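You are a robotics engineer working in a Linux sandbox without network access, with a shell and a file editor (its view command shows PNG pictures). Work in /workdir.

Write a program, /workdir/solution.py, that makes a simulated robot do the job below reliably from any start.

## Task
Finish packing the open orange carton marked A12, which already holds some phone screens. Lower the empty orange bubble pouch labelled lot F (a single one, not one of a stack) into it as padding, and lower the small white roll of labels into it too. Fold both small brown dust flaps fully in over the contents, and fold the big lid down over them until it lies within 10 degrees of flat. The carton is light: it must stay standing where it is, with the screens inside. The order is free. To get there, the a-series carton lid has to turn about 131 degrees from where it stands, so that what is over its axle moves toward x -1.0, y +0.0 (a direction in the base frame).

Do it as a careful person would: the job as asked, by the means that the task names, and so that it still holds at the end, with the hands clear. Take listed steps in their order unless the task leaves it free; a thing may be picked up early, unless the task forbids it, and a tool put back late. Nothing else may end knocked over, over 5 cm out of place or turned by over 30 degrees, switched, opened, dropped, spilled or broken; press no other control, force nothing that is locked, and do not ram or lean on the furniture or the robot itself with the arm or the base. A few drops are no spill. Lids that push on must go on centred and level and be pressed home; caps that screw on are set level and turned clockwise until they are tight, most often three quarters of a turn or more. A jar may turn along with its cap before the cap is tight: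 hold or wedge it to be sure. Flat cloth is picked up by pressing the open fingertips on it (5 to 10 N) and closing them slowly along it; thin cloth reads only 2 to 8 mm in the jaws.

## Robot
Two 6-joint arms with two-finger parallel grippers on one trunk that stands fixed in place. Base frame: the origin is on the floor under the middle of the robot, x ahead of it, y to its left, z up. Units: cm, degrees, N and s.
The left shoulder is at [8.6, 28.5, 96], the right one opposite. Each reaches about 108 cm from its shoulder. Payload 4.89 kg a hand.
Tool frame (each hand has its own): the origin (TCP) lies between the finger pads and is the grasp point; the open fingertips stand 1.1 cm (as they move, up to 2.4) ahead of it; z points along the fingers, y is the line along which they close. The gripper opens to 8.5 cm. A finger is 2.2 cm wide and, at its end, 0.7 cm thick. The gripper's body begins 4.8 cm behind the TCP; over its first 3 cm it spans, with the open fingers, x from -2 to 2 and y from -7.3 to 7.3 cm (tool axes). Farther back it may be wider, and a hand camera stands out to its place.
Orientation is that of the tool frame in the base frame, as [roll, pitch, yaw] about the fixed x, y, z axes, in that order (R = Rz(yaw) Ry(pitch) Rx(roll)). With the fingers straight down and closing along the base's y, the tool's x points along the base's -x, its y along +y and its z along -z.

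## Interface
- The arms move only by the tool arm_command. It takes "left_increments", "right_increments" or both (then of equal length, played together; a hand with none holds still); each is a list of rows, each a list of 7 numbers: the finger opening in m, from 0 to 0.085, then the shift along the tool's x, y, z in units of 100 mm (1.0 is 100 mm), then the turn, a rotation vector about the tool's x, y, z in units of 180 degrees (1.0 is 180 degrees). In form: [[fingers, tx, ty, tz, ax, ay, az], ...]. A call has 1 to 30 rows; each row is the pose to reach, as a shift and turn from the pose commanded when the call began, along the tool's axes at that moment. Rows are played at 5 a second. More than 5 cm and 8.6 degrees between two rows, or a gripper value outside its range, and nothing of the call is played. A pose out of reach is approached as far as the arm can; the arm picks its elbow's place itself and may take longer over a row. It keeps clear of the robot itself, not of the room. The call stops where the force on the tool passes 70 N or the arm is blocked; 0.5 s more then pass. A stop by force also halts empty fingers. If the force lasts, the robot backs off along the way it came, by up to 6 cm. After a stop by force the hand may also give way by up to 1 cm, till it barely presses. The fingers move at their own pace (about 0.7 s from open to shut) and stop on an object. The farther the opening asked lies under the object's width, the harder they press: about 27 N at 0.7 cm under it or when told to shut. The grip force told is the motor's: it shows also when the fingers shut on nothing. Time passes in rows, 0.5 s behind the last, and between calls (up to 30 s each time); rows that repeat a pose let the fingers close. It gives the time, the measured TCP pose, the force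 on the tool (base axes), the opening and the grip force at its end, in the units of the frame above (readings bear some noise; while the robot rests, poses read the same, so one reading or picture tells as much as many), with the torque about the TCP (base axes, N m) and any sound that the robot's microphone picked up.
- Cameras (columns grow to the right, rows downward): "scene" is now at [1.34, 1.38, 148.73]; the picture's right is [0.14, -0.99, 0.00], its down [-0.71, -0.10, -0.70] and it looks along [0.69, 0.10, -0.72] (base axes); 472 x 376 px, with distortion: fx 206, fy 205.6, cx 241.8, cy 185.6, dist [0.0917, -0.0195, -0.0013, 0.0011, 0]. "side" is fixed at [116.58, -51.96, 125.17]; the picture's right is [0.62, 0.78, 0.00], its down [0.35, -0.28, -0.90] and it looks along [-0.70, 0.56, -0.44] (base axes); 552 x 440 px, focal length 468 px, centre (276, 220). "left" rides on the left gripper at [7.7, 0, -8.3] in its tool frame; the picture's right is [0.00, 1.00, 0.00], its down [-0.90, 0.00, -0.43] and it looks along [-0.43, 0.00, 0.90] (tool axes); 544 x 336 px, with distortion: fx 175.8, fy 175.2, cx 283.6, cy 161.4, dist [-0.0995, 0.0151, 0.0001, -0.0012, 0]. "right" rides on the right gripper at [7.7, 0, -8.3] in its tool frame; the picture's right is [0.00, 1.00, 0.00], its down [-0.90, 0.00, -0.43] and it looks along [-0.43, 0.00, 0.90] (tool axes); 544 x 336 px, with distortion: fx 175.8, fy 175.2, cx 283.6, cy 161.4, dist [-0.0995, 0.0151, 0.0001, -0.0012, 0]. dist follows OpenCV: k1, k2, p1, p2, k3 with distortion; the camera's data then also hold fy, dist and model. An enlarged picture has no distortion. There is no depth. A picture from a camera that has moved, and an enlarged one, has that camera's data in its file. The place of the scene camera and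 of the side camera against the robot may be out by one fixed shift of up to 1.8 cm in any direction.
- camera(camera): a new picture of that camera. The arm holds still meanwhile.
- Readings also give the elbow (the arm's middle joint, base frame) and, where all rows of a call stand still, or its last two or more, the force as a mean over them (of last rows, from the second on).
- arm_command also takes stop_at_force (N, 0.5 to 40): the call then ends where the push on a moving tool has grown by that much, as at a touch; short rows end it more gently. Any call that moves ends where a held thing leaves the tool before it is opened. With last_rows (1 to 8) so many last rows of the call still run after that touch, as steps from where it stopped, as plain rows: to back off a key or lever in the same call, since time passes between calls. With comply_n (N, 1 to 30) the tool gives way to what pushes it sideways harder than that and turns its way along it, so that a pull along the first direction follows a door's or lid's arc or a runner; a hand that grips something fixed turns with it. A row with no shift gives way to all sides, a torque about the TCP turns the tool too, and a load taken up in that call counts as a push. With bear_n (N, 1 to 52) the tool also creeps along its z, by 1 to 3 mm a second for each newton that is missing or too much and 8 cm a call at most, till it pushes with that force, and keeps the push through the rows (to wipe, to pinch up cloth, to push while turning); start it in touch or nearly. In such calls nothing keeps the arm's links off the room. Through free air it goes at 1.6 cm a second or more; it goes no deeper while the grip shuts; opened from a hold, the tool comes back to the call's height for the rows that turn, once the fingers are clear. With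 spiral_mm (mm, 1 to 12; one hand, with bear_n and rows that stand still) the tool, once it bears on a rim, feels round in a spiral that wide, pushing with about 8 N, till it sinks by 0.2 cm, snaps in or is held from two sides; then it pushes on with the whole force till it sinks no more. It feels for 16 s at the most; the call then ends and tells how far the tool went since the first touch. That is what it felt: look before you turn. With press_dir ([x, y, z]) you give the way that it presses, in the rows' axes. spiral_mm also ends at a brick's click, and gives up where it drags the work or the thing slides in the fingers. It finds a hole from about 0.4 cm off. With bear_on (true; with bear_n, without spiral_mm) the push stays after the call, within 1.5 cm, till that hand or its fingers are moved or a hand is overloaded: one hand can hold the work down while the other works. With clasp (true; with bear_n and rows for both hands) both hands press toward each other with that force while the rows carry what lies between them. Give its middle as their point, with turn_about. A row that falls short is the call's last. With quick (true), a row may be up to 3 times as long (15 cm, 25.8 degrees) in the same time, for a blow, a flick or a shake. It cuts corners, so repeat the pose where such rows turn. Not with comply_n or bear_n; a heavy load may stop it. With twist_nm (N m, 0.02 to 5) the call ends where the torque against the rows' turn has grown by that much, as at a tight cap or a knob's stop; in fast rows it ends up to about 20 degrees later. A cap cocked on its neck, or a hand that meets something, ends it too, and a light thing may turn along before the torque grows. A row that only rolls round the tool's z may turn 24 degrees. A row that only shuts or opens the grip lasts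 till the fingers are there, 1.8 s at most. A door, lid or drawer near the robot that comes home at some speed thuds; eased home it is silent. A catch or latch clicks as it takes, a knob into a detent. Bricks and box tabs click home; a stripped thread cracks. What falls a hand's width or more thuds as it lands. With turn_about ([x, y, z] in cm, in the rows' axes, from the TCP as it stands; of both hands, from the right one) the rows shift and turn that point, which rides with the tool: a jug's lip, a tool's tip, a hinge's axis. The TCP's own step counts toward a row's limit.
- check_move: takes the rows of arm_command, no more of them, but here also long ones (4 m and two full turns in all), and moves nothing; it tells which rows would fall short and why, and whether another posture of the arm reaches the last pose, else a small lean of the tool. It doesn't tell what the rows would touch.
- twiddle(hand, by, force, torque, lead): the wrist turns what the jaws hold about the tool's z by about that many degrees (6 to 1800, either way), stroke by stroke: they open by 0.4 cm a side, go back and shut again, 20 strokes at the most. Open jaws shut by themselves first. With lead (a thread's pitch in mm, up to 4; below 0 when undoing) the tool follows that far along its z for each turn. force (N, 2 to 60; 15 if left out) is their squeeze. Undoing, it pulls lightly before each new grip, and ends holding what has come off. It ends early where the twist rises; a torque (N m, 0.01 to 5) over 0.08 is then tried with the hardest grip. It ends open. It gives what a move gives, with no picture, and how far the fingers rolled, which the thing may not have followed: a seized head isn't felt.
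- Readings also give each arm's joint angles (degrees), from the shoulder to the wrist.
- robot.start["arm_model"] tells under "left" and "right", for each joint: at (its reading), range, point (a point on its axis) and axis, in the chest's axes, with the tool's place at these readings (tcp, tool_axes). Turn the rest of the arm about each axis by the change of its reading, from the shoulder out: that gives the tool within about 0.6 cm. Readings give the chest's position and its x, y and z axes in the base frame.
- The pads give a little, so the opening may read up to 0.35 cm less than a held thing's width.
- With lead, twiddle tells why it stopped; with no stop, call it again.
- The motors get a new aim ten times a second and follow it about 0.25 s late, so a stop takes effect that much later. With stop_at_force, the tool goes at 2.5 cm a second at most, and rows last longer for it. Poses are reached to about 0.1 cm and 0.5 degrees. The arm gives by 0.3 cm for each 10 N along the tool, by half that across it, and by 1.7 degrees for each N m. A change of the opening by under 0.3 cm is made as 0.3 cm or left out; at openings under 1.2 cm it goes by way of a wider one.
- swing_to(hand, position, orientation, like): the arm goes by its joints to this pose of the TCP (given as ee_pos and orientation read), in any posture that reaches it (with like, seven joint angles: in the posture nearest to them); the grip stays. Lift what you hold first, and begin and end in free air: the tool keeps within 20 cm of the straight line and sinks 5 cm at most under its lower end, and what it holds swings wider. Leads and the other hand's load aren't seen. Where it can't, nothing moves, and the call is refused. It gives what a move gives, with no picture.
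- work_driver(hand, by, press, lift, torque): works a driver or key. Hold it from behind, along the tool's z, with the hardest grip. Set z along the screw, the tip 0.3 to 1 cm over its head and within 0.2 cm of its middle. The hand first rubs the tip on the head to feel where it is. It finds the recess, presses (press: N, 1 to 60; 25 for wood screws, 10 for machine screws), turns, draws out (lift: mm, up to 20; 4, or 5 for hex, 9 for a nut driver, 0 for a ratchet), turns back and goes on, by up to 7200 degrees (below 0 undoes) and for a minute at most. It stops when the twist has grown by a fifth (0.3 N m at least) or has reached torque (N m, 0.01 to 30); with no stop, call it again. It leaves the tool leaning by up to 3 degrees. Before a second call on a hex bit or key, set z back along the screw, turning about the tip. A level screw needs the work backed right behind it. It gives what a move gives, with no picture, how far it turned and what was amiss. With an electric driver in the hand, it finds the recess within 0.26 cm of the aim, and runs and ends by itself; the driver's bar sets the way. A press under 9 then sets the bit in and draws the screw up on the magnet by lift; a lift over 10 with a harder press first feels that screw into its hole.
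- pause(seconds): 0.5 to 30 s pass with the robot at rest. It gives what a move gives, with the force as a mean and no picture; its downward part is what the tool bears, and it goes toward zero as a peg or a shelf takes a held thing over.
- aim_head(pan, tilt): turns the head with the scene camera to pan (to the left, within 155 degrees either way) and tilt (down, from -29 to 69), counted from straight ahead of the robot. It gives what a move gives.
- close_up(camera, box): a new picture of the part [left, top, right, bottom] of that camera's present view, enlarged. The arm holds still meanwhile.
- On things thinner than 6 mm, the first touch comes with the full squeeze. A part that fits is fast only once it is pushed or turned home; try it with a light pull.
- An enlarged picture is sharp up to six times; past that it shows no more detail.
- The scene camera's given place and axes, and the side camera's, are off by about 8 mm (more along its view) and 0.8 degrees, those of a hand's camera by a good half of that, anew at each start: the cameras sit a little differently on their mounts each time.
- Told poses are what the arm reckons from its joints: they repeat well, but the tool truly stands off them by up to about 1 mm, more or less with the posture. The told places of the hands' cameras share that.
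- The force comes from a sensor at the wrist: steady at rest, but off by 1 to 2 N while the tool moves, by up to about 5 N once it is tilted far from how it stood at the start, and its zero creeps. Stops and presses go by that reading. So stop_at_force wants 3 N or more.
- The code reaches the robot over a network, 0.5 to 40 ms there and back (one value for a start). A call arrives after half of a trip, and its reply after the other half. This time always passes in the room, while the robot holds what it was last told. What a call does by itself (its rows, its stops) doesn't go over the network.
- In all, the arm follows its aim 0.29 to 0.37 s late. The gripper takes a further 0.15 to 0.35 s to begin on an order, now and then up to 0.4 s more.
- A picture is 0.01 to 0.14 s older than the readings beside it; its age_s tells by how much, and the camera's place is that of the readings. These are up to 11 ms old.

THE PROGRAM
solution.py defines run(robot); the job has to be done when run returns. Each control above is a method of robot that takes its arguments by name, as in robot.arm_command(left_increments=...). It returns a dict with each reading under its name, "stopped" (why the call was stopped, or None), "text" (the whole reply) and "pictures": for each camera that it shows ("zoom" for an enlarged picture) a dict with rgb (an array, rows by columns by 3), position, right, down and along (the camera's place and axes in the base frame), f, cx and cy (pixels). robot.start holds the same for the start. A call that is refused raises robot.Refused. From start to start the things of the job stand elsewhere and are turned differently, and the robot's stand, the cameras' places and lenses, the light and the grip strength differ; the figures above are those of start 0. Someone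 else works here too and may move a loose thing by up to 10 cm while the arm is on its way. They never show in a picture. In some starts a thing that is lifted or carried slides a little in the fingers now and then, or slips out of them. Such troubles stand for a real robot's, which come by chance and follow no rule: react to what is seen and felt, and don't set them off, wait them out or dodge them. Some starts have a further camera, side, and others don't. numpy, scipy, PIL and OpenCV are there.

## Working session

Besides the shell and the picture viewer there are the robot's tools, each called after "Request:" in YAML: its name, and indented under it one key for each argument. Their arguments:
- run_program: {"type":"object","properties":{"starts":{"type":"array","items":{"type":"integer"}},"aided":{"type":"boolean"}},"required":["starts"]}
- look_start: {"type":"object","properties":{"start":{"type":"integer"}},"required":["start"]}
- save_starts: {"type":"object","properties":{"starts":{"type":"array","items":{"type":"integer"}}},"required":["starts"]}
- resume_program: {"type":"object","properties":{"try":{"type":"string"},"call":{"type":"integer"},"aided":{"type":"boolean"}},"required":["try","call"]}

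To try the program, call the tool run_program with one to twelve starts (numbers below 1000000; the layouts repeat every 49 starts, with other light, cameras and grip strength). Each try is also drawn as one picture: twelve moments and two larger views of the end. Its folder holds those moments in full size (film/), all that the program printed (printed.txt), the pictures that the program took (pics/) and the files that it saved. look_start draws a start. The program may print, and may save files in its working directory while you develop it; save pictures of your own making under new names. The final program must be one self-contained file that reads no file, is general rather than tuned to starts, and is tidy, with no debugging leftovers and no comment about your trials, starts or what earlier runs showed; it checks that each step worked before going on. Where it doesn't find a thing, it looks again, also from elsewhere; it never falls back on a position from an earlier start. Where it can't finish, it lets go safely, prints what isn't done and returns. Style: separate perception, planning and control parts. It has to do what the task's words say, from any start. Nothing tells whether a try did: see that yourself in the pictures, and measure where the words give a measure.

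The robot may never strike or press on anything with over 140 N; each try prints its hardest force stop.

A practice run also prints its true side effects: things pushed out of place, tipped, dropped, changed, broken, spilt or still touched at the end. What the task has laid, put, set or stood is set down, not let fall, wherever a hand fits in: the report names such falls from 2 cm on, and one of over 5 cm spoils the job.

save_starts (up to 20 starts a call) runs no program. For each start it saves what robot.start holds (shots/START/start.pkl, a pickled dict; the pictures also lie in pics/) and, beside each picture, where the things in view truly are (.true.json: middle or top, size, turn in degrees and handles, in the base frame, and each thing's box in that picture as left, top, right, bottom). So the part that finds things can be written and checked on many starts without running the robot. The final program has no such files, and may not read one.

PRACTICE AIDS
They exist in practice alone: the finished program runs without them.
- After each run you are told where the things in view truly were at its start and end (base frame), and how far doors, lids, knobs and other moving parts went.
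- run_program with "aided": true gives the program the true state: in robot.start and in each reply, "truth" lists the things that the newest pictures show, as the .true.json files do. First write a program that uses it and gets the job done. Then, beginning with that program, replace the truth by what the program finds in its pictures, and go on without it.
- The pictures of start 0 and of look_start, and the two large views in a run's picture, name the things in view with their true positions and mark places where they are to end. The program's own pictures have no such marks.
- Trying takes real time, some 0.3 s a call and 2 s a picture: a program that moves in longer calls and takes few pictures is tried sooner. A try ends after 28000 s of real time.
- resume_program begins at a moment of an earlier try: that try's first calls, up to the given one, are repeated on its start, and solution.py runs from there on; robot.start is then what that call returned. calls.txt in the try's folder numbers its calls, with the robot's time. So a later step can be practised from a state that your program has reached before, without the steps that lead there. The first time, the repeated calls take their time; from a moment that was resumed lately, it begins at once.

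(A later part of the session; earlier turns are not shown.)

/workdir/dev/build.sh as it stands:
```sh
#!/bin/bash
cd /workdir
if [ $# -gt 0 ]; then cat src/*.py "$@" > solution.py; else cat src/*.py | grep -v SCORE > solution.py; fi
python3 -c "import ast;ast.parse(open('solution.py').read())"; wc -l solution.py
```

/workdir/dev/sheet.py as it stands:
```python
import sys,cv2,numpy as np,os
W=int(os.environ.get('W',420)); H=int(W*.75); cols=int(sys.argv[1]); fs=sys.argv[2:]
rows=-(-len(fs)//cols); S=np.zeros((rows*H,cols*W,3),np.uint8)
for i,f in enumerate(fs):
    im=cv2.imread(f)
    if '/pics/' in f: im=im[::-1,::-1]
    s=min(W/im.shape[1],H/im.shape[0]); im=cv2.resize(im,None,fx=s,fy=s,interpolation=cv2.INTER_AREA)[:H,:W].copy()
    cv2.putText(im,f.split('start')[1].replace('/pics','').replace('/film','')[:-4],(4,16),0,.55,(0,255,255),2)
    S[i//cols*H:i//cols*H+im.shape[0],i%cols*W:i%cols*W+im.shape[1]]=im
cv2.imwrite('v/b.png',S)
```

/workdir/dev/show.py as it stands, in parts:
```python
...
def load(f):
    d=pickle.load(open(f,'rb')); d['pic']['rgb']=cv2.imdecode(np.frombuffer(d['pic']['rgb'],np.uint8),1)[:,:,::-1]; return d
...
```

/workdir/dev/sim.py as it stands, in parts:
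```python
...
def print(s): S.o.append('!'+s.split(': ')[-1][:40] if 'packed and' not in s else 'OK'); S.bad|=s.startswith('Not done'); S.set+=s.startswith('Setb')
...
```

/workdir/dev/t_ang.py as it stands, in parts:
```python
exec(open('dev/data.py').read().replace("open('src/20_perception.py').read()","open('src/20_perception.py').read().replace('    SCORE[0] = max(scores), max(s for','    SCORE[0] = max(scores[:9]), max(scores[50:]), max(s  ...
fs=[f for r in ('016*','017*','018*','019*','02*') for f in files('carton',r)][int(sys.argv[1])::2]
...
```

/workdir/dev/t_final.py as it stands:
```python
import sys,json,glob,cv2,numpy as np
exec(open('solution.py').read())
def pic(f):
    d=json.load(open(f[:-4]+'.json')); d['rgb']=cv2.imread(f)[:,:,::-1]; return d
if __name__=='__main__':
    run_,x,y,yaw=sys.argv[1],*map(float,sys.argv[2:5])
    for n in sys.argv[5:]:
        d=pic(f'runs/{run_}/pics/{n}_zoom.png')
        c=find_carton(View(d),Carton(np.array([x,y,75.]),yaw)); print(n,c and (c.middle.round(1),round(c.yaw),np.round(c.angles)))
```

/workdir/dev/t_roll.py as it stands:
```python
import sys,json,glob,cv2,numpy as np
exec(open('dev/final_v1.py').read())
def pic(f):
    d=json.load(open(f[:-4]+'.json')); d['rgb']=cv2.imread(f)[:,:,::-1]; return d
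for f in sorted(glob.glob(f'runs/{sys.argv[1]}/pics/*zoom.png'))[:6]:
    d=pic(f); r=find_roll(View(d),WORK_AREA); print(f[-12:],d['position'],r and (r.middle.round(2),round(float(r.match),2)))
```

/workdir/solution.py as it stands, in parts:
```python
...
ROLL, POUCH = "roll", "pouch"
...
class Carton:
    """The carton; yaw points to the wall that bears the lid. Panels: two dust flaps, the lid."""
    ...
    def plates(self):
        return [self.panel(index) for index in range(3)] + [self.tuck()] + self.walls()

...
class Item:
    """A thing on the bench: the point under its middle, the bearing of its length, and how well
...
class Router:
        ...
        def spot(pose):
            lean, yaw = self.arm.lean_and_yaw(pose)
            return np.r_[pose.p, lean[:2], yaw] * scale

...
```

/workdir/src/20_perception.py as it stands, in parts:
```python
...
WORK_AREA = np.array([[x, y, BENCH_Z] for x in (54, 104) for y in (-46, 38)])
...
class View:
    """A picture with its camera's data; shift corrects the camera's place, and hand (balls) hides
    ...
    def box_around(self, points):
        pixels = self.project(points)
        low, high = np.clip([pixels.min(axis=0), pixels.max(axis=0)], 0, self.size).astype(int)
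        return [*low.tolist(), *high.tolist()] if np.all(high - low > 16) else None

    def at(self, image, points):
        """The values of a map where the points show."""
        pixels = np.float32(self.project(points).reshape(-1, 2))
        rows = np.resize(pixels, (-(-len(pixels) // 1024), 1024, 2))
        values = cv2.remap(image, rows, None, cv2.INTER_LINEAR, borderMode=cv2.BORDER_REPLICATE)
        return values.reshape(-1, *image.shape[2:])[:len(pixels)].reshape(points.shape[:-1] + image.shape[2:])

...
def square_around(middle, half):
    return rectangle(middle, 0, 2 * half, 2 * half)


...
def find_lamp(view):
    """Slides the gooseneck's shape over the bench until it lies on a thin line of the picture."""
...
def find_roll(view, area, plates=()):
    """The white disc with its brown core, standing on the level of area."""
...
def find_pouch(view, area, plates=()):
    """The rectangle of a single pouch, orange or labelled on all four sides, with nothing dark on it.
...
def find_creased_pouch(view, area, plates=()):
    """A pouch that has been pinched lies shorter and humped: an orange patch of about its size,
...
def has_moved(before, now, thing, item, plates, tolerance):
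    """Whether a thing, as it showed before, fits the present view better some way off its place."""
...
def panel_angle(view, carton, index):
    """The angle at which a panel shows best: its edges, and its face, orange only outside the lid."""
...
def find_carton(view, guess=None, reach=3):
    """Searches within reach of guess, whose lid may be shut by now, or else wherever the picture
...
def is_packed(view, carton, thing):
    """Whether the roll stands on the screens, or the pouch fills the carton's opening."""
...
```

View /workdir/v/before_lid.png

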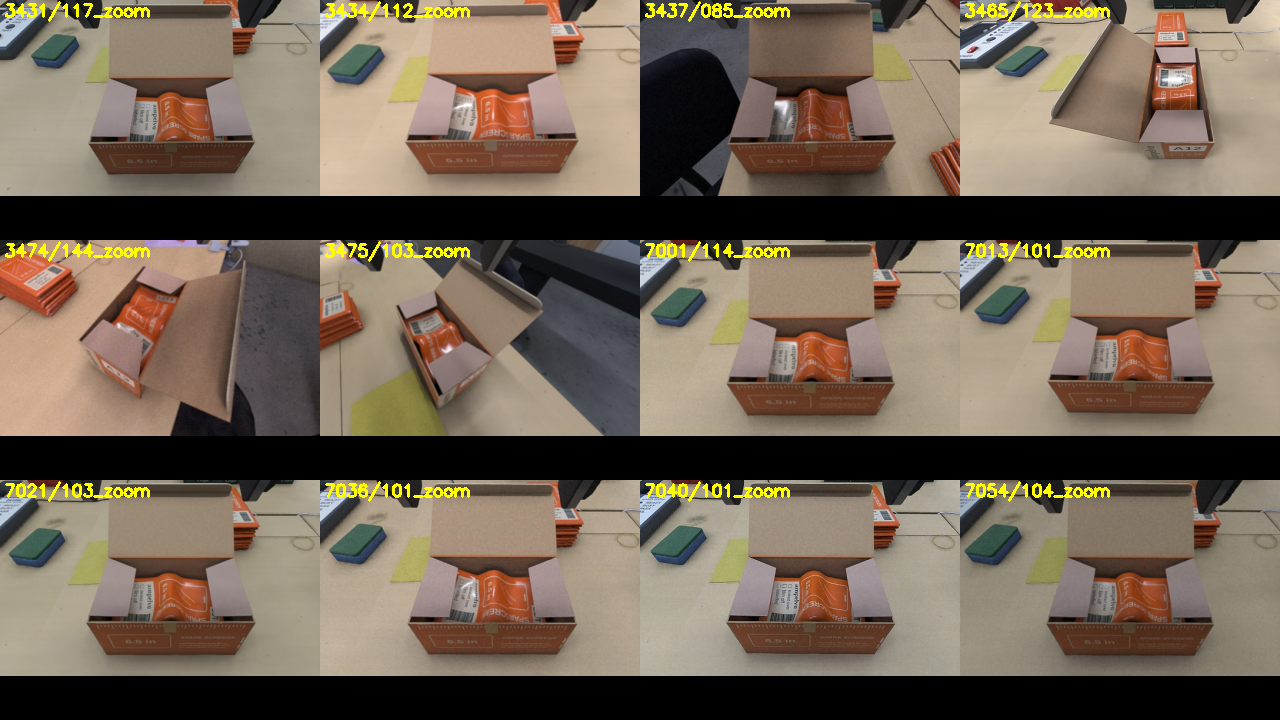

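View /workdir/v/after_lid.png

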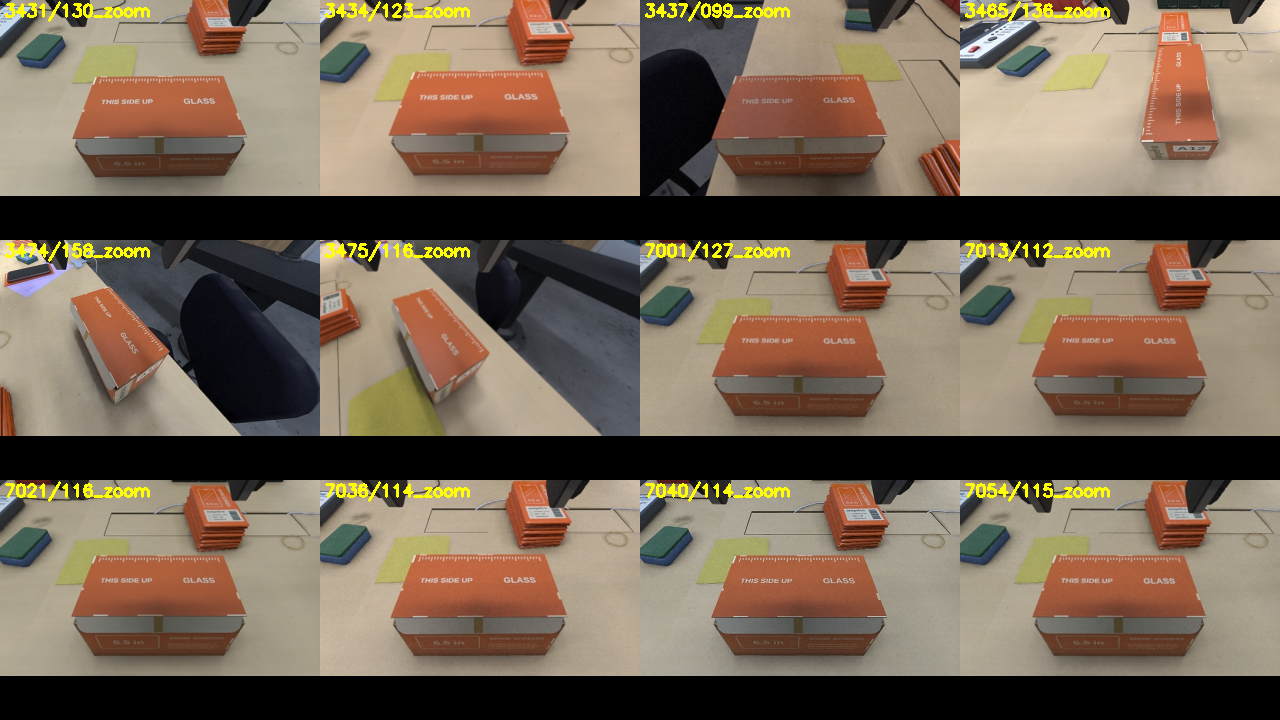

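```bash
cd /workdir && python3 - <<'E'
p='src/20_perception.py'; s=open(p).read()
old="rows = np.resize(pixels, (-(-len(pixels) // 1024), 1024, 2))"
assert old in s
s=s.replace(old,"rows = np.resize(pixels, (len(pixels) // 1024 + 1, 1024, 2))")
open(p,'w').write(s)
E
dev/build.sh && cat > dev/t_fuzz.py <<'E'
import sys,json,glob,cv2,numpy as np,traceback,warnings,collections,time
exec(open('solution.py').read())
def pic(f):
    d=json.load(open(f[:-4]+'.json')); d['rgb']=cv2.imread(f)[:,:,::-1]; return d
rng=np.random.default_rng(int(sys.argv[1]))
fs=[f for f in glob.glob('runs/030_*/pics/*.png') if not f.endswith(('scene.png','side.png'))]
n=collections.Counter(); t0=time.time()
while time.time()-t0<420:
    d=pic(rng.choice(fs)); kind=rng.choice(['real','real','black','white','noise','orange','away'])
    if kind=='black': d['rgb']=d['rgb']*0
    if kind=='white': d['rgb']=d['rgb']*0+255
    if kind=='noise': d['rgb']=rng.integers(0,256,d['rgb'].shape,dtype=np.uint8)
    if kind=='orange': d['rgb']=np.uint8(d['rgb']*0+[200,90,40])
    if kind=='away': d['along']=(-np.array(d['along'])).tolist(); d['down']=(-np.array(d['down'])).tolist()
    v=View(d); spot=lambda: np.r_[rng.uniform(55,95),rng.uniform(-40,30),75.]
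    C=Carton(spot(),rng.choice([0,90,180])); it=Item(spot(),rng.uniform(0,180)); area=WORK_AREA if rng.random()<.3 else square_around(it.middle,12)
    tests={'lamp':lambda:find_lamp(v),'roll':lambda:find_roll(v,area,C.plates()),'pouch':lambda:find_pouch(v,area,C.plates()),
      'creased':lambda:find_creased_pouch(v,area,C.plates()),'carton':lambda:find_carton(v,C if rng.random()<.8 else None),
      'angle':lambda:panel_angle(v,C,int(rng.integers(3))),'packedR':lambda:is_packed(v,C,ROLL) or None,'packedP':lambda:is_packed(v,C,POUCH) or None,
      'moved':lambda:has_moved(v,v,rng.choice([ROLL,POUCH]),it,C.plates(),1.3) and None or None,'box':lambda:v.box_around(area) and None}
    for k,f in tests.items():
        n['calls']+=1
        try:
            with warnings.catch_warnings():
                warnings.simplefilter('ignore'); r=f()
            if r is not None and kind!='real': n[f'found {k} in {kind}']+=1
        except Exception as e:
            key=f'ERROR {k} {kind} {type(e).__name__} {str(e)[:70]}'
            if not n[key]: print(key,[x.name for x in traceback.extract_tb(e.__traceback__)])
            n[key]+=1
for k,c in sorted(n.items()): print(c,k)
E
(OMP_NUM_THREADS=1 python3 dev/t_fuzz.py 0 > v/r0.txt 2>&1 & OMP_NUM_THREADS=1 python3 dev/t_fuzz.py 1 > v/r1.txt 2>&1; wait); cat v/r0.txt v/r1.txt
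for s in "3434 80 5 0" "7036 70 5 0" "3474 76 -6.2 180"; do set -- $s; echo $1; python3 dev/t_final.py 030_start$1 $2 $3 $4 $(ls runs/030_start$1/pics | grep zoom.png | cut -c1-3) | grep -v None; done
```

```text
1624 solution.py
860 calls
3 found lamp in away
5 found lamp in noise
7 found packedP in orange
1 found roll in noise
3 found roll in white
970 calls
3 found lamp in away
7 found lamp in noise
3 found packedP in orange
1 found packedR in noise
3 found packedR in white
3 found roll in white
3434
010 (array([79.9,  5. , 75. ]), 1, array([140., 143., 140.]))
014 (array([80. ,  5.2, 75. ]), 0, array([142., 144., 138.]))
049 (array([79.7,  5.3, 75. ]), 0, array([143., 143., 130.]))
084 (array([79.7,  5.3, 75. ]), 0, array([143., 144., 141.]))
100 (array([80. ,  5.1, 75. ]), 1, array([ -2., 140., 153.]))
112 (array([80. ,  5.2, 75. ]), 0, array([ -1.,  -2., 154.]))
123 (array([79.9,  5.2, 75. ]), 0, array([140., 140.,   5.]))
7036
010 (array([70.2,  5.2, 75. ]), 0, array([140., 145., 133.]))
014 (array([70.1,  5.2, 75. ]), 0, array([132., 149., 141.]))
037 (array([70.5,  4.8, 75. ]), 0, array([142., 143., 135.]))
077 (array([70.1,  5.6, 75. ]), 0, array([148., 128., 151.]))
089 (array([70. ,  5.4, 75. ]), 0, array([ -4., 143., 144.]))
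101 (array([70. ,  5.3, 75. ]), 0, array([ -3.,  -4., 144.]))
114 (array([70.1,  5.4, 75. ]), 0, array([121., 131.,   3.]))
3474
010 (array([76.8, -6.4, 75. ]), 181, array([162., 140.,  -6.]))
014 (array([75.9, -6.6, 75. ]), 181, array([145., 144., 135.]))
021 (array([76.1, -6.2, 75. ]), 180, array([151., 141., 138.]))
025 (array([75.7, -6.4, 75. ]), 180, array([149., 157., 156.]))
063 (array([75.9, -5.8, 75. ]), 181, array([143., 141., 138.]))
073 (array([76.1, -6.5, 75. ]), 180, array([143., 147., 138.]))
118 (array([75.6, -6.3, 75. ]), 180, array([138., 168., 147.]))
131 (array([75.5, -6.1, 75. ]), 181, array([ -2., 137., 138.]))
144 (array([76.1, -6.3, 75. ]), 180, array([ -5.,  -8., 136.]))
158 (array([75.5, -5.7, 75. ]), 181, array([149., 151.,   5.]))
```

```bash
cd /workdir && cp solution.py dev/final_v3.py && diff dev/final_v2.py solution.py; md5sum solution.py
```

```text
399c399
<         rows = np.resize(pixels, (-(-len(pixels) // 1024), 1024, 2))
---
>         rows = np.resize(pixels, (len(pixels) // 1024 + 1, 1024, 2))
d65ab5cf73abdea6d76f729588e126b9  solution.py
```

Request:
run_program:
  starts: [9802,9804,9808,9811,9819,9823,9831,9835,9836,9842,9844,9848]
  aided: false

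```text
start 9802: the program ran to its end; ended at 250 s after 92 calls; force stops 0; side effects: none; picture: runs/031_start9802/film.png
truly, at the start (base frame, cm): lot f pouch middle [83.9, -15.5, 75.4]; tuck-top a-series carton middle [75.0, 15.0, 80.1], turned 0.0 degrees; small label roll middle [67.8, -16.4, 76.8], turned -71.0 degrees; near dust flap of the a-series carton middle [74.9, 3.7, 86.7], turned to 142.1 degrees (shut 0.0, open 150.0); far dust flap of the a-series carton middle [74.9, 26.3, 86.7], turned to 142.1 degrees (shut 0.0, open 150.0); a-series carton lid middle [83.7, 15.0, 88.9], turned to 135.4 degrees (shut 0.0, open 175.0); a-series carton tuck flap middle [86.6, 15.0, 93.3], turned to 18.0 degrees (shut 4.0, open 90.0)
truly, at the end (base frame, cm): lot f pouch middle [75.0, 14.7, 81.1]; tuck-top a-series carton middle [75.0, 15.0, 80.1], turned 0.0 degrees; small label roll middle [75.3, 15.2, 78.2], turned -107.0 degrees; near dust flap of the a-series carton middle [74.9, 7.7, 85.2], turned to -5.0 degrees (shut 0.0, open 150.0); far dust flap of the a-series carton middle [74.9, 22.3, 85.2], turned to -5.0 degrees (shut 0.0, open 150.0); a-series carton lid middle [75.2, 15.0, 85.9], turned to 4.1 degrees (shut 0.0, open 175.0)
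truly, parts that move: near dust flap of the a-series carton turns from 0 (shut) to 150 (open) degrees: 142.1 at the start, -5 to 142.1 on the way, -5 at the end; far dust flap of the a-series carton turns from 0 (shut) to 150 (open) degrees: 142.1 at the start, -5 to 142.2 on the way, -5 at the end; a-series carton lid turns from 0 (shut) to 175 (open) degrees: 135.4 at the start, 2.2 to 136.1 on the way, 4.1 at the end; a-series carton tuck flap turns from 4 (shut) to 90 (open) degrees: 18 at the start, 17.9 to 34.5 on the way, 22.9 at the end; lamp switch turns from -12 (shut) to 12 (open) degrees: 12 at the start, 12 to 12 on the way, 12 at the end; lamp head turns from 0 (shut) to -72 (open) degrees: -72 at the start, -72 to -72 on the way, -72 at the end; chair seat turns from 0 (shut) to 90 (open) degrees: 0 at the start, 0 to 0 on the way, 0 at the end; tester switch turns from -12 (shut) to 12 (open) degrees: -12 at the start, -12 to -12 on the way, -12 at the end
Setback in lowering the label roll into the carton: the fingers met something on their way to the roll.
The carton is packed and shut.

start 9804: the program ran to its end; ended at 248 s after 89 calls; force stops 0; side effects: none; picture: runs/031_start9804/film.png
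truly, at the start (base frame, cm): lot f pouch middle [88.9, -25.5, 75.4]; tuck-top a-series carton middle [80.0, 5.0, 80.1], turned 0.0 degrees; small label roll middle [68.4, 1.1, 76.8], turned 172.0 degrees; near dust flap of the a-series carton middle [79.9, -6.3, 86.7], turned to 142.1 degrees (shut 0.0, open 150.0); far dust flap of the a-series carton middle [79.9, 16.3, 86.7], turned to 142.1 degrees (shut 0.0, open 150.0); a-series carton lid middle [88.7, 5.0, 88.9], turned to 135.4 degrees (shut 0.0, open 175.0); lamp head middle [85.1, -37.5, 128.8], turned to -72.0 degrees (shut 0.0, open -72.0)
truly, at the end (base frame, cm): lot f pouch middle [79.9, 5.1, 81.1]; tuck-top a-series carton middle [80.0, 5.0, 80.1], turned 0.0 degrees; small label roll middle [80.3, 5.1, 78.2], turned 133.0 degrees; near dust flap of the a-series carton middle [79.9, -2.4, 85.2], turned to -5.0 degrees (shut 0.0, open 150.0); far dust flap of the a-series carton middle [79.9, 12.3, 85.2], turned to -5.0 degrees (shut 0.0, open 150.0); a-series carton lid middle [80.2, 5.0, 85.9], turned to 4.1 degrees (shut 0.0, open 175.0)
truly, parts that move: near dust flap of the a-series carton turns from 0 (shut) to 150 (open) degrees: 142.1 at the start, -5 to 142.2 on the way, -5 at the end; far dust flap of the a-series carton turns from 0 (shut) to 150 (open) degrees: 142.1 at the start, -5 to 142.3 on the way, -5 at the end; a-series carton lid turns from 0 (shut) to 175 (open) degrees: 135.4 at the start, 2.5 to 136.2 on the way, 4.1 at the end; lamp head turns from 0 (shut) to -72 (open) degrees: -72 at the start, -72 to -72 on the way, -72 at the end; a-series carton tuck flap turns from 4 (shut) to 90 (open) degrees: 18 at the start, 17.9 to 32.8 on the way, 22.9 at the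 end; chair seat turns from 0 (shut) to 90 (open) degrees: 0 at the start, 0 to 0 on the way, 0 at the end; tester switch turns from -12 (shut) to 12 (open) degrees: -12 at the start, -12 to -12 on the way, -12 at the end; test key slides from 0 (shut) to 2 (open) mm: -0 at the start, -0 to -0 on the way, -0 at the end
The carton is packed and shut.

start 9808: the program ran to its end; ended at 239 s after 88 calls; force stops 0; side effects: none; picture: runs/031_start9808/film.png
truly, at the start (base frame, cm): lot f pouch middle [88.9, -20.5, 75.4]; tuck-top a-series carton middle [80.0, 10.0, 80.1], turned 0.0 degrees; small label roll middle [75.7, -30.2, 76.8], turned 95.0 degrees; near dust flap of the a-series carton middle [79.9, -1.3, 86.7], turned to 142.1 degrees (shut 0.0, open 150.0); far dust flap of the a-series carton middle [79.9, 21.3, 86.7], turned to 142.1 degrees (shut 0.0, open 150.0); a-series carton lid middle [88.7, 10.0, 88.9], turned to 135.4 degrees (shut 0.0, open 175.0); lamp head middle [85.1, -32.5, 128.8], turned to -72.0 degrees (shut 0.0, open -72.0); a-series carton tuck flap middle [91.6, 10.0, 93.3], turned to 18.0 degrees (shut 4.0, open 90.0)
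truly, at the end (base frame, cm): lot f pouch middle [80.0, 9.7, 81.0]; tuck-top a-series carton middle [80.0, 10.0, 80.1], turned 0.0 degrees; small label roll middle [80.2, 9.9, 78.2], turned 114.0 degrees; near dust flap of the a-series carton middle [79.9, 2.6, 85.2], turned to -5.0 degrees (shut 0.0, open 150.0); far dust flap of the a-series carton middle [79.9, 17.3, 85.2], turned to -5.0 degrees (shut 0.0, open 150.0); a-series carton lid middle [80.2, 10.0, 85.9], turned to 4.1 degrees (shut 0.0, open 175.0)
truly, parts that move: near dust flap of the a-series carton turns from 0 (shut) to 150 (open) degrees: 142.1 at the start, -5 to 142.2 on the way, -5 at the end; far dust flap of the a-series carton turns from 0 (shut) to 150 (open) degrees: 142.1 at the start, -5 to 142.3 on the way, -5 at the end; a-series carton lid turns from 0 (shut) to 175 (open) degrees: 135.4 at the start, 2.4 to 136.2 on the way, 4.1 at the end; lamp head turns from 0 (shut) to -72 (open) degrees: -72 at the start, -72 to -72 on the way, -72 at the end; a-series carton tuck flap turns from 4 (shut) to 90 (open) degrees: 18 at the start, 17.9 to 33.3 on the way, 23 at the end; lamp switch turns from -12 (shut) to 12 (open) degrees: 12 at the start, 12 to 12 on the way, 12 at the end; lighter button slides from 0 (shut) to 4 (open) mm: -0 at the start, -0 to -0 on the way, -0 at the end; chair seat turns from 0 (shut) to 90 (open) degrees: 0 at the start, 0 to 0 on the way, 0 at the end
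The carton is packed and shut.

start 9811: the program ran to its end; ended at 248 s after 90 calls; force stops 0; side effects: none; picture: runs/031_start9811/film.png
truly, at the start (base frame, cm): lot f pouch middle [88.9, -20.5, 75.4]; tuck-top a-series carton middle [80.0, 10.0, 80.1], turned 0.0 degrees; small label roll middle [70.4, -11.1, 76.8], turned 99.0 degrees; near dust flap of the a-series carton middle [79.9, -1.3, 86.7], turned to 142.1 degrees (shut 0.0, open 150.0); far dust flap of the a-series carton middle [79.9, 21.3, 86.7], turned to 142.1 degrees (shut 0.0, open 150.0); a-series carton lid middle [88.7, 10.0, 88.9], turned to 135.4 degrees (shut 0.0, open 175.0); lamp switch middle [81.1, -32.5, 129.3], turned to 12.0 degrees (shut -12.0, open 12.0); lamp head middle [85.1, -32.5, 128.8], turned to -72.0 degrees (shut 0.0, open -72.0); a-series carton tuck flap middle [91.6, 10.0, 93.3], turned to 18.0 degrees (shut 4.0, open 90.0); protective film middle [80.1, 10.3, 76.4], its own corners [[76.5, 2.1, 76.4], [83.5, 2.1, 76.5], [83.5, 17.9, 76.4], [76.5, 17.9, 76.4]], 100% lying open; lot f phone screen middle [80.0, 10.0, 76.3], turned 0.0 degrees
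truly, at the end (base frame, cm): lot f pouch middle [80.1, 9.8, 81.0]; tuck-top a-series carton middle [80.0, 10.0, 80.1], turned 0.0 degrees; small label roll middle [80.0, 10.0, 78.2], turned 75.0 degrees; near dust flap of the a-series carton middle [79.9, 2.6, 85.2], turned to -5.0 degrees (shut 0.0, open 150.0); far dust flap of the a-series carton middle [79.9, 17.3, 85.2], turned to -5.0 degrees (shut 0.0, open 150.0); a-series carton lid middle [80.2, 10.0, 85.9], turned to 4.1 degrees (shut 0.0, open 175.0)
truly, parts that move: near dust flap of the a-series carton turns from 0 (shut) to 150 (open) degrees: 142.1 at the start, -5 to 142.1 on the way, -5 at the end; far dust flap of the a-series carton turns from 0 (shut) to 150 (open) degrees: 142.1 at the start, -5 to 142.3 on the way, -5 at the end; a-series carton lid turns from 0 (shut) to 175 (open) degrees: 135.4 at the start, 2.4 to 136.1 on the way, 4.1 at the end; lamp switch turns from -12 (shut) to 12 (open) degrees: 12 at the start, 12 to 12 on the way, 12 at the end; lamp head turns from 0 (shut) to -72 (open) degrees: -72 at the start, -72 to -72 on the way, -72 at the end; a-series carton tuck flap turns from 4 (shut) to 90 (open) degrees: 18 at the start, 17.9 to 33.5 on the way, 22.9 at the end; chair seat turns from 0 (shut) to 90 (open) degrees: 0 at the start, 0 to 0 on the way, 0 at the end; tester switch turns from -12 (shut) to 12 (open) degrees: -12 at the start, -12 to -12 on the way, -12 at the end
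The carton is packed and shut.

start 9819: the program ran to its end; ended at 248 s after 92 calls; force stops 0; side effects: none; picture: runs/031_start9819/film.png
truly, at the start (base frame, cm): lot f pouch middle [83.9, -25.5, 75.4]; tuck-top a-series carton middle [75.0, 5.0, 80.1], turned 0.0 degrees; small label roll middle [70.2, -21.7, 76.8], turned 87.0 degrees; near dust flap of the a-series carton middle [74.9, -6.3, 86.7], turned to 142.1 degrees (shut 0.0, open 150.0); far dust flap of the a-series carton middle [74.9, 16.3, 86.7], turned to 142.1 degrees (shut 0.0, open 150.0); a-series carton lid middle [83.7, 5.0, 88.9], turned to 135.4 degrees (shut 0.0, open 175.0); lamp head middle [80.1, -37.5, 128.8], turned to -72.0 degrees (shut 0.0, open -72.0); a-series carton tuck flap middle [86.6, 5.0, 93.3], turned to 18.0 degrees (shut 4.0, open 90.0)
truly, at the end (base frame, cm): lot f pouch middle [75.1, 5.7, 81.0]; tuck-top a-series carton middle [75.0, 5.0, 80.1], turned 0.0 degrees; small label roll middle [75.1, 5.1, 78.2], turned 128.0 degrees; near dust flap of the a-series carton middle [74.9, -2.4, 85.2], turned to -5.0 degrees (shut 0.0, open 150.0); far dust flap of the a-series carton middle [74.9, 12.3, 85.2], turned to -5.0 degrees (shut 0.0, open 150.0); a-series carton lid middle [75.2, 5.0, 85.9], turned to 4.1 degrees (shut 0.0, open 175.0)
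truly, parts that move: near dust flap of the a-series carton turns from 0 (shut) to 150 (open) degrees: 142.1 at the start, -5 to 142.2 on the way, -5 at the end; far dust flap of the a-series carton turns from 0 (shut) to 150 (open) degrees: 142.1 at the start, -5 to 142.3 on the way, -5 at the end; a-series carton lid turns from 0 (shut) to 175 (open) degrees: 135.4 at the start, 2.6 to 136.1 on the way, 4.1 at the end; lamp head turns from 0 (shut) to -72 (open) degrees: -72 at the start, -72 to -72 on the way, -72 at the end; a-series carton tuck flap turns from 4 (shut) to 90 (open) degrees: 18 at the start, 17.9 to 31.9 on the way, 22.9 at the end; lamp switch turns from -12 (shut) to 12 (open) degrees: 12 at the start, 12 to 12 on the way, 12 at the end; chair seat turns from 0 (shut) to 90 (open) degrees: 0 at the start, 0 to 0 on the way, 0 at the end; tester switch turns from -12 (shut) to 12 (open) degrees: -12 at the start, -12 to -12 on the way, -12 at the end
The carton is packed and shut.

start 9823: the program ran to its end; ended at 244 s after 89 calls; force stops 0; side effects: none; picture: runs/031_start9823/film.png
truly, at the start (base frame, cm): lot f pouch middle [88.9, -25.5, 75.4]; tuck-top a-series carton middle [80.0, 5.0, 80.1], turned 0.0 degrees; small label roll middle [73.0, -28.8, 76.8], turned -16.0 degrees; near dust flap of the a-series carton middle [79.9, -6.3, 86.7], turned to 142.1 degrees (shut 0.0, open 150.0); far dust flap of the a-series carton middle [79.9, 16.3, 86.7], turned to 142.1 degrees (shut 0.0, open 150.0); a-series carton lid middle [88.7, 5.0, 88.9], turned to 135.4 degrees (shut 0.0, open 175.0); a-series carton tuck flap middle [91.6, 5.0, 93.3], turned to 18.0 degrees (shut 4.0, open 90.0)
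truly, at the end (base frame, cm): lot f pouch middle [79.9, 5.2, 81.0]; tuck-top a-series carton middle [80.0, 5.0, 80.1], turned 0.0 degrees; small label roll middle [80.1, 5.0, 78.2], turned -15.0 degrees; near dust flap of the a-series carton middle [79.9, -2.4, 85.2], turned to -5.0 degrees (shut 0.0, open 150.0); far dust flap of the a-series carton middle [79.9, 12.3, 85.2], turned to -5.0 degrees (shut 0.0, open 150.0); a-series carton lid middle [80.1, 5.0, 85.9], turned to 4.1 degrees (shut 0.0, open 175.0)
truly, parts that move: near dust flap of the a-series carton turns from 0 (shut) to 150 (open) degrees: 142.1 at the start, -5 to 142.2 on the way, -5 at the end; far dust flap of the a-series carton turns from 0 (shut) to 150 (open) degrees: 142.1 at the start, -5 to 142.3 on the way, -5 at the end; a-series carton lid turns from 0 (shut) to 175 (open) degrees: 135.4 at the start, 2.8 to 136.2 on the way, 4.1 at the end; a-series carton tuck flap turns from 4 (shut) to 90 (open) degrees: 18 at the start, 17.9 to 30.6 on the way, 23 at the end; lighter button slides from 0 (shut) to 4 (open) mm: -0 at the start, -0 to -0 on the way, -0 at the end; chair seat turns from 0 (shut) to 90 (open) degrees: 0 at the start, 0 to 0 on the way, 0 at the end; tester switch turns from -12 (shut) to 12 (open) degrees: -12 at the start, -12 to -12 on the way, -12 at the end; test key slides from 0 (shut) to 2 (open) mm: -0 at the start, -0 to -0 on the way, -0 at the end
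The carton is packed and shut.

start 9831: the program ran to its end; ended at 249 s after 90 calls; force stops 0; side effects: none; picture: runs/031_start9831/film.png
truly, at the start (base frame, cm): lot f pouch middle [88.9, -20.5, 75.4]; tuck-top a-series carton middle [80.0, 10.0, 80.1], turned 0.0 degrees; small label roll middle [69.4, -10.8, 76.8], turned 155.0 degrees; near dust flap of the a-series carton middle [79.9, -1.3, 86.7], turned to 142.1 degrees (shut 0.0, open 150.0); far dust flap of the a-series carton middle [79.9, 21.3, 86.7], turned to 142.1 degrees (shut 0.0, open 150.0); a-series carton lid middle [88.7, 10.0, 88.9], turned to 135.4 degrees (shut 0.0, open 175.0); lamp head middle [85.1, -32.5, 128.8], turned to -72.0 degrees (shut 0.0, open -72.0)
truly, at the end (base frame, cm): lot f pouch middle [80.1, 10.0, 81.1]; tuck-top a-series carton middle [80.0, 10.0, 80.1], turned 0.0 degrees; small label roll middle [79.9, 9.8, 78.2], turned 134.0 degrees; near dust flap of the a-series carton middle [79.9, 2.6, 85.2], turned to -5.0 degrees (shut 0.0, open 150.0); far dust flap of the a-series carton middle [79.9, 17.3, 85.2], turned to -5.0 degrees (shut 0.0, open 150.0); a-series carton lid middle [80.2, 10.0, 85.9], turned to 4.2 degrees (shut 0.0, open 175.0)
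truly, parts that move: near dust flap of the a-series carton turns from 0 (shut) to 150 (open) degrees: 142.1 at the start, -5 to 142.2 on the way, -5 at the end; far dust flap of the a-series carton turns from 0 (shut) to 150 (open) degrees: 142.1 at the start, -5 to 142.3 on the way, -5 at the end; a-series carton lid turns from 0 (shut) to 175 (open) degrees: 135.4 at the start, 2.4 to 136.1 on the way, 4.2 at the end; lamp head turns from 0 (shut) to -72 (open) degrees: -72 at the start, -72 to -72 on the way, -72 at the end; lamp switch turns from -12 (shut) to 12 (open) degrees: 12 at the start, 12 to 12 on the way, 12 at the end; a-series carton tuck flap turns from 4 (shut) to 90 (open) degrees: 18 at the start, 17.9 to 33.3 on the way, 22.8 at the end; chair seat turns from 0 (shut) to 90 (open) degrees: 0 at the start, 0 to 0 on the way, 0 at the end; tester switch turns from -12 (shut) to 12 (open) degrees: -12 at the start, -12 to -12 on the way, -12 at the end
The carton is packed and shut.

start 9835: the program ran to its end; ended at 282 s after 100 calls; force stops 0; side effects: none; picture: runs/031_start9835/film.png
truly, at the start (base frame, cm): lot f pouch middle [88.9, -25.5, 75.4]; tuck-top a-series carton middle [82.8, -10.2, 80.1], turned 90.0 degrees; small label roll middle [70.2, -31.7, 76.8], turned 6.0 degrees; near dust flap of the a-series carton middle [94.1, -10.4, 86.7], turned to 142.1 degrees (shut 0.0, open 150.0); far dust flap of the a-series carton middle [71.5, -10.2, 86.7], turned to 142.1 degrees (shut 0.0, open 150.0); a-series carton lid middle [82.9, -1.5, 88.9], turned to 135.4 degrees (shut 0.0, open 175.0); lamp switch middle [81.1, -37.5, 129.3], turned to 12.0 degrees (shut -12.0, open 12.0); lamp head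 middle [85.1, -37.5, 128.8], turned to -72.0 degrees (shut 0.0, open -72.0); a-series carton tuck flap middle [82.9, 1.4, 93.3], turned to 18.0 degrees (shut 4.0, open 90.0)
truly, at the end (base frame, cm): lot f pouch middle [82.2, -10.0, 81.2]; tuck-top a-series carton middle [82.7, -10.2, 80.1], turned 90.0 degrees; small label roll middle [82.8, -10.1, 78.2], turned 95.0 degrees; near dust flap of the a-series carton middle [90.1, -10.4, 85.2], turned to -5.0 degrees (shut 0.0, open 150.0); far dust flap of the a-series carton middle [75.4, -10.3, 85.2], turned to -5.0 degrees (shut 0.0, open 150.0); a-series carton lid middle [82.7, -10.1, 85.9], turned to 4.1 degrees (shut 0.0, open 175.0)
truly, parts that move: near dust flap of the a-series carton turns from 0 (shut) to 150 (open) degrees: 142.1 at the start, -5 to 142.1 on the way, -5 at the end; far dust flap of the a-series carton turns from 0 (shut) to 150 (open) degrees: 142.1 at the start, -5 to 142.3 on the way, -5 at the end; a-series carton lid turns from 0 (shut) to 175 (open) degrees: 135.4 at the start, 2.6 to 136.2 on the way, 4.1 at the end; lamp switch turns from -12 (shut) to 12 (open) degrees: 12 at the start, 12 to 12 on the way, 12 at the end; lamp head turns from 0 (shut) to -72 (open) degrees: -72 at the start, -72 to -72 on the way, -72 at the end; a-series carton tuck flap turns from 4 (shut) to 90 (open) degrees: 18 at the start, 17.9 to 31.9 on the way, 23 at the end; left cable hatch turns from -1 (shut) to 100 (open) degrees: -0.6 at the start, -0.6 to -0.6 on the way, -0.6 at the end; lighter button slides from 0 (shut) to 4 (open) mm: -0 at the start, -0 to -0 on the way, -0 at the end
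Setback in folding in the first dust flap: the finger met resistance.
Setback in folding in the first dust flap: the finger met resistance.
The carton is packed and shut.

start 9836: the program ran to its end; ended at 323 s after 114 calls; force stops 0; side effects: none; picture: runs/031_start9836/film.png
truly, at the start (base frame, cm): lot f pouch middle [83.9, -25.5, 75.4]; tuck-top a-series carton middle [75.0, 5.0, 80.1], turned 0.0 degrees; small label roll middle [70.5, -17.4, 76.8], turned 63.0 degrees; near dust flap of the a-series carton middle [74.9, -6.3, 86.7], turned to 142.1 degrees (shut 0.0, open 150.0); far dust flap of the a-series carton middle [74.9, 16.3, 86.7], turned to 142.1 degrees (shut 0.0, open 150.0); a-series carton lid middle [83.7, 5.0, 88.9], turned to 135.4 degrees (shut 0.0, open 175.0); a-series carton tuck flap middle [86.6, 5.0, 93.3], turned to 18.0 degrees (shut 4.0, open 90.0); protective film middle [75.1, 5.3, 76.4], its own corners [[71.5, -2.9, 76.4], [78.5, -2.9, 76.5], [78.5, 12.9, 76.4], [71.5, 12.9, 76.4]], 100% lying open; lot f phone screen middle [75.0, 5.0, 76.3], turned 0.0 degrees
truly, at the end (base frame, cm): lot f pouch middle [75.1, 5.6, 81.1]; tuck-top a-series carton middle [75.0, 5.0, 80.1], turned 0.0 degrees; small label roll middle [75.0, 5.0, 78.2], turned 45.0 degrees; near dust flap of the a-series carton middle [74.9, -2.4, 85.2], turned to -5.0 degrees (shut 0.0, open 150.0); far dust flap of the a-series carton middle [74.9, 12.3, 85.2], turned to -5.0 degrees (shut 0.0, open 150.0); a-series carton lid middle [75.2, 5.0, 85.9], turned to 4.1 degrees (shut 0.0, open 175.0)
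truly, parts that move: near dust flap of the a-series carton turns from 0 (shut) to 150 (open) degrees: 142.1 at the start, -5 to 142.2 on the way, -5 at the end; far dust flap of the a-series carton turns from 0 (shut) to 150 (open) degrees: 142.1 at the start, -5 to 142.3 on the way, -5 at the end; a-series carton lid turns from 0 (shut) to 175 (open) degrees: 135.4 at the start, 2.3 to 136.2 on the way, 4.1 at the end; a-series carton tuck flap turns from 4 (shut) to 90 (open) degrees: 18 at the start, 17.9 to 33.9 on the way, 22.9 at the end; lamp switch turns from -12 (shut) to 12 (open) degrees: 12 at the start, 12 to 12 on the way, 12 at the end; lamp head turns from 0 (shut) to -72 (open) degrees: -72 at the start, -72 to -72 on the way, -72 at the end; chair seat turns from 0 (shut) to 90 (open) degrees: 0 at the start, 0 to 0 on the way, 0 at the end; tester switch turns from -12 (shut) to 12 (open) degrees: -12 at the start, -12 to -12 on the way, -12 at the end
Setback in lowering the label roll into the carton: stopped in row 1 (right hand): the held thing left the tool; the commanded pose is now the measured one.
The carton is packed and shut.

start 9842: the program ran to its end; ended at 243 s after 90 calls; force stops 0; side effects: none; picture: runs/031_start9842/film.png
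truly, at the start (base frame, cm): lot f pouch middle [88.9, -20.5, 75.4]; tuck-top a-series carton middle [80.0, 10.0, 80.1], turned 0.0 degrees; small label roll middle [76.7, -25.2, 76.8], turned -19.0 degrees; near dust flap of the a-series carton middle [79.9, -1.3, 86.7], turned to 142.1 degrees (shut 0.0, open 150.0); far dust flap of the a-series carton middle [79.9, 21.3, 86.7], turned to 142.1 degrees (shut 0.0, open 150.0); a-series carton lid middle [88.7, 10.0, 88.9], turned to 135.4 degrees (shut 0.0, open 175.0); a-series carton tuck flap middle [91.6, 10.0, 93.3], turned to 18.0 degrees (shut 4.0, open 90.0); lamp head middle [85.1, -32.5, 128.8], turned to -72.0 degrees (shut 0.0, open -72.0); lot f phone screen middle [80.0, 10.0, 76.3], turned 0.0 degrees
truly, at the end (base frame, cm): lot f pouch middle [80.0, 10.3, 81.1]; tuck-top a-series carton middle [80.0, 10.0, 80.1], turned 0.0 degrees; small label roll middle [80.2, 10.1, 78.2], turned 20.0 degrees; near dust flap of the a-series carton middle [79.9, 2.6, 85.2], turned to -5.0 degrees (shut 0.0, open 150.0); far dust flap of the a-series carton middle [79.9, 17.3, 85.2], turned to -5.0 degrees (shut 0.0, open 150.0); a-series carton lid middle [80.2, 10.0, 85.9], turned to 4.1 degrees (shut 0.0, open 175.0)
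truly, parts that move: near dust flap of the a-series carton turns from 0 (shut) to 150 (open) degrees: 142.1 at the start, -5 to 142.2 on the way, -5 at the end; far dust flap of the a-series carton turns from 0 (shut) to 150 (open) degrees: 142.1 at the start, -5 to 142.3 on the way, -5 at the end; a-series carton lid turns from 0 (shut) to 175 (open) degrees: 135.4 at the start, 2.7 to 136.1 on the way, 4.1 at the end; a-series carton tuck flap turns from 4 (shut) to 90 (open) degrees: 18 at the start, 17.9 to 31.2 on the way, 23 at the end; lamp head turns from 0 (shut) to -72 (open) degrees: -72 at the start, -72 to -72 on the way, -72 at the end; lamp switch turns from -12 (shut) to 12 (open) degrees: 12 at the start, 12 to 12 on the way, 12 at the end; chair seat turns from 0 (shut) to 90 (open) degrees: 0 at the start, 0 to 0 on the way, 0 at the end; tester switch turns from -12 (shut) to 12 (open) degrees: -12 at the start, -12 to -12 on the way, -12 at the end
The carton is packed and shut.

start 9844: the program ran to its end; ended at 432 s after 139 calls; force stops 0; side effects: none; picture: runs/031_start9844/film.png
truly, at the start (base frame, cm): lot f pouch middle [88.9, -20.5, 75.4]; tuck-top a-series carton middle [76.0, -6.2, 80.1], turned -180.0 degrees; small label roll middle [74.6, -22.9, 76.8], turned 46.0 degrees; near dust flap of the a-series carton middle [76.1, 5.1, 86.7], turned to 142.1 degrees (shut 0.0, open 150.0); far dust flap of the a-series carton middle [76.2, -17.5, 86.7], turned to 142.1 degrees (shut 0.0, open 150.0); a-series carton lid middle [67.3, -6.3, 88.9], turned to 135.4 degrees (shut 0.0, open 175.0); a-series carton tuck flap middle [64.4, -6.3, 93.3], turned to 18.0 degrees (shut 4.0, open 90.0);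 lamp switch middle [81.1, -32.5, 129.3], turned to 12.0 degrees (shut -12.0, open 12.0); lamp head middle [85.1, -32.5, 128.8], turned to -72.0 degrees (shut 0.0, open -72.0)
truly, at the end (base frame, cm): lot f pouch middle [76.0, -5.5, 80.2]; tuck-top a-series carton middle [76.0, -6.1, 80.1], turned -180.0 degrees; small label roll middle [75.8, -9.1, 78.2], turned -159.0 degrees; near dust flap of the a-series carton middle [76.1, 1.2, 85.2], turned to -5.0 degrees (shut 0.0, open 150.0); far dust flap of the a-series carton middle [76.2, -13.4, 85.2], turned to -5.0 degrees (shut 0.0, open 150.0); a-series carton lid middle [75.9, -6.1, 85.9], turned to 4.2 degrees (shut 0.0, open 175.0)
truly, parts that move: near dust flap of the a-series carton turns from 0 (shut) to 150 (open) degrees: 142.1 at the start, -5 to 142.2 on the way, -5 at the end; far dust flap of the a-series carton turns from 0 (shut) to 150 (open) degrees: 142.1 at the start, -5 to 142.2 on the way, -5 at the end; a-series carton lid turns from 0 (shut) to 175 (open) degrees: 135.4 at the start, 2.2 to 136.1 on the way, 4.2 at the end; a-series carton tuck flap turns from 4 (shut) to 90 (open) degrees: 18 at the start, 17.9 to 34.7 on the way, 22.7 at the end; lamp switch turns from -12 (shut) to 12 (open) degrees: 12 at the start, 12 to 12 on the way, 12 at the end; lamp head turns from 0 (shut) to -72 (open) degrees: -72 at the start, -72 to -72 on the way, -72 at the end; chair seat turns from 0 (shut) to 90 (open) degrees: 0 at the start, 0 to 0 on the way, 0 at the end; lighter button slides from 0 (shut) to 4 (open) mm: -0 at the start, -0 to -0 on the way, -0 at the end
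The carton is packed and shut.

start 9848: the program ran to its end; ended at 243 s after 88 calls; force stops 0; side effects: none; picture: runs/031_start9848/film.png
truly, at the start (base frame, cm): lot f pouch middle [83.9, -20.5, 75.4]; tuck-top a-series carton middle [75.0, 10.0, 80.1], turned 0.0 degrees; small label roll middle [65.5, -30.5, 76.8], turned 115.0 degrees; near dust flap of the a-series carton middle [74.9, -1.3, 86.7], turned to 142.1 degrees (shut 0.0, open 150.0); far dust flap of the a-series carton middle [74.9, 21.3, 86.7], turned to 142.1 degrees (shut 0.0, open 150.0); a-series carton lid middle [83.7, 10.0, 88.9], turned to 135.4 degrees (shut 0.0, open 175.0); lamp head middle [80.1, -32.5, 128.8], turned to -72.0 degrees (shut 0.0, open -72.0); a-series carton tuck flap middle [86.6, 10.0, 93.3], turned to 18.0 degrees (shut 4.0, open 90.0)
truly, at the end (base frame, cm): lot f pouch middle [75.1, 10.0, 81.1]; tuck-top a-series carton middle [75.0, 10.0, 80.1], turned 0.0 degrees; small label roll middle [75.1, 10.0, 78.2], turned 114.0 degrees; near dust flap of the a-series carton middle [74.9, 2.6, 85.2], turned to -5.0 degrees (shut 0.0, open 150.0); far dust flap of the a-series carton middle [74.9, 17.3, 85.2], turned to -5.0 degrees (shut 0.0, open 150.0); a-series carton lid middle [75.2, 10.0, 85.9], turned to 4.2 degrees (shut 0.0, open 175.0)
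truly, parts that move: near dust flap of the a-series carton turns from 0 (shut) to 150 (open) degrees: 142.1 at the start, -5 to 142.2 on the way, -5 at the end; far dust flap of the a-series carton turns from 0 (shut) to 150 (open) degrees: 142.1 at the start, -5 to 142.3 on the way, -5 at the end; a-series carton lid turns from 0 (shut) to 175 (open) degrees: 135.4 at the start, 2.6 to 136.1 on the way, 4.2 at the end; lamp head turns from 0 (shut) to -72 (open) degrees: -72 at the start, -72 to -72 on the way, -72 at the end; a-series carton tuck flap turns from 4 (shut) to 90 (open) degrees: 18 at the start, 17.9 to 32 on the way, 22.9 at the end; lamp switch turns from -12 (shut) to 12 (open) degrees: 12 at the start, 12 to 12 on the way, 12 at the end; chair seat turns from 0 (shut) to 90 (open) degrees: 0 at the start, 0 to 0 on the way, 0 at the end; lighter button slides from 0 (shut) to 4 (open) mm: -0 at the start, -0 to -0 on the way, -0 at the end
The carton is packed and shut.
```

```bash
cd /workdir && md5sum solution.py runs/031_start9835/solution.py; sed -n 52,86p runs/031_start9835/calls.txt | tr '\n' ';'; echo; ls runs/031_start9835/film | tr '\n' ' '; echo; ls runs/031_start9835/pics | grep zoom.png | tr '\n' ' '; echo
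python3 dev/t_roll.py 031_start9802; echo; sed -n 12,44p runs/031_start9836/calls.txt | tr '\n' ';'; echo; python3 dev/t_roll.py 031_start9836
W=320 python3 dev/sheet.py 4 $(for d in runs/031_*; do ls $d/pics/*zoom.png | tail -1; done) && cp v/b.png v/after_lid.png
```

```text
d65ab5cf73abdea6d76f729588e126b9  solution.py
d65ab5cf73abdea6d76f729588e126b9  runs/031_start9835/solution.py
52 131.2 s arm_command;53 132.2 s arm_command;54 138.8 s arm_command;55 141.1 s arm_command;56 144.1 s arm_command;57 146.0 s arm_command;58 147.9 s arm_command;59 147.9 s camera;60 148.4 s close_up;61 154.7 s arm_command;62 159.6 s arm_command;63 166.0 s arm_command;64 167.5 s arm_command;65 172.8 s arm_command;66 176.4 s arm_command;67 177.9 s arm_command;68 182.9 s arm_command;69 189.7 s arm_command;70 195.0 s arm_command;71 197.2 s arm_command;72 198.5 s arm_command;73 203.5 s arm_command;74 205.6 s arm_command;75 205.6 s camera;76 205.9 s close_up;77 214.1 s arm_command;78 216.4 s arm_command;79 223.2 s arm_command;80 229.9 s arm_command;81 234.8 s arm_command;82 237.0 s arm_command;83 238.3 s arm_command;84 239.8 s arm_command;85 241.7 s arm_command;86 241.8 s camera;
00_0s.png 01_22s.png 02_41s.png 03_58s.png 04_76s.png 05_100s.png 06_118s.png 07_148s.png 08_183s.png 09_216s.png 10_242s.png 11_282s.png 
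010_zoom.png 014_zoom.png 018_zoom.png 025_zoom.png 043_zoom.png 047_zoom.png 059_zoom.png 079_zoom.png 100_zoom.png 113_zoom.png 127_zoom.png 
010_zoom.png [45.13, -2.09, 118.94] (array([ 67.15, -16.01,  75.  ]), 0.86)
014_zoom.png [68.75, 15.03, 110.42] None
018_zoom.png [56.91, -7.29, 93.87] (array([ 67.59, -15.91,  75.  ]), 0.89)
026_zoom.png [54.58, -11.58, 93.98] (array([67.9 , -6.71, 75.  ]), 0.94)
033_zoom.png [54.97, -11.93, 93.96] (array([67.46, -7.04, 75.  ]), 0.97)
051_zoom.png [63.53, 14.94, 108.69] (array([75.39, 15.28, 75.  ]), 1.0)

12 41.6 s arm_command;13 47.0 s arm_command;14 47.0 s camera;15 47.5 s close_up;16 48.7 s arm_command;17 52.1 s arm_command;18 54.6 s arm_command;19 56.1 s arm_command;20 57.5 s arm_command;21 58.3 s arm_command;22 59.4 s arm_command;23 61.8 s arm_command;24 64.3 s arm_command;25 66.0 s arm_command;26 66.1 s camera;27 66.6 s close_up;28 75.9 s arm_command;29 76.8 s arm_command;30 82.6 s arm_command;31 82.7 s camera;32 83.2 s close_up;33 95.2 s arm_command;34 100.4 s arm_command;35 100.5 s camera;36 100.8 s close_up;37 102.0 s arm_command;38 105.3 s arm_command;39 107.7 s arm_command;40 109.9 s arm_command;41 111.2 s arm_command;42 113.0 s arm_command;43 115.3 s arm_command;44 116.8 s arm_command;
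010_zoom.png [45.04, -1.97, 118.89] (array([ 70.25, -17.45,  75.  ]), 0.85)
014_zoom.png [69.0, 4.95, 110.53] (array([ 70.24, -17.53,  75.  ]), 0.75)
020_zoom.png [56.58, -17.39, 93.97] (array([ 70.59, -17.34,  75.  ]), 0.95)
035_zoom.png [68.84, 5.01, 110.62] (array([ 68.8, -17.1,  75. ]), 0.66)
042_zoom.png [45.04, -2.06, 118.79] (array([ 68.84, -17.2 ,  75.  ]), 0.86)
048_zoom.png [55.98, -21.94, 93.98] (array([ 69.22, -17.02,  75.  ]), 0.97)
```

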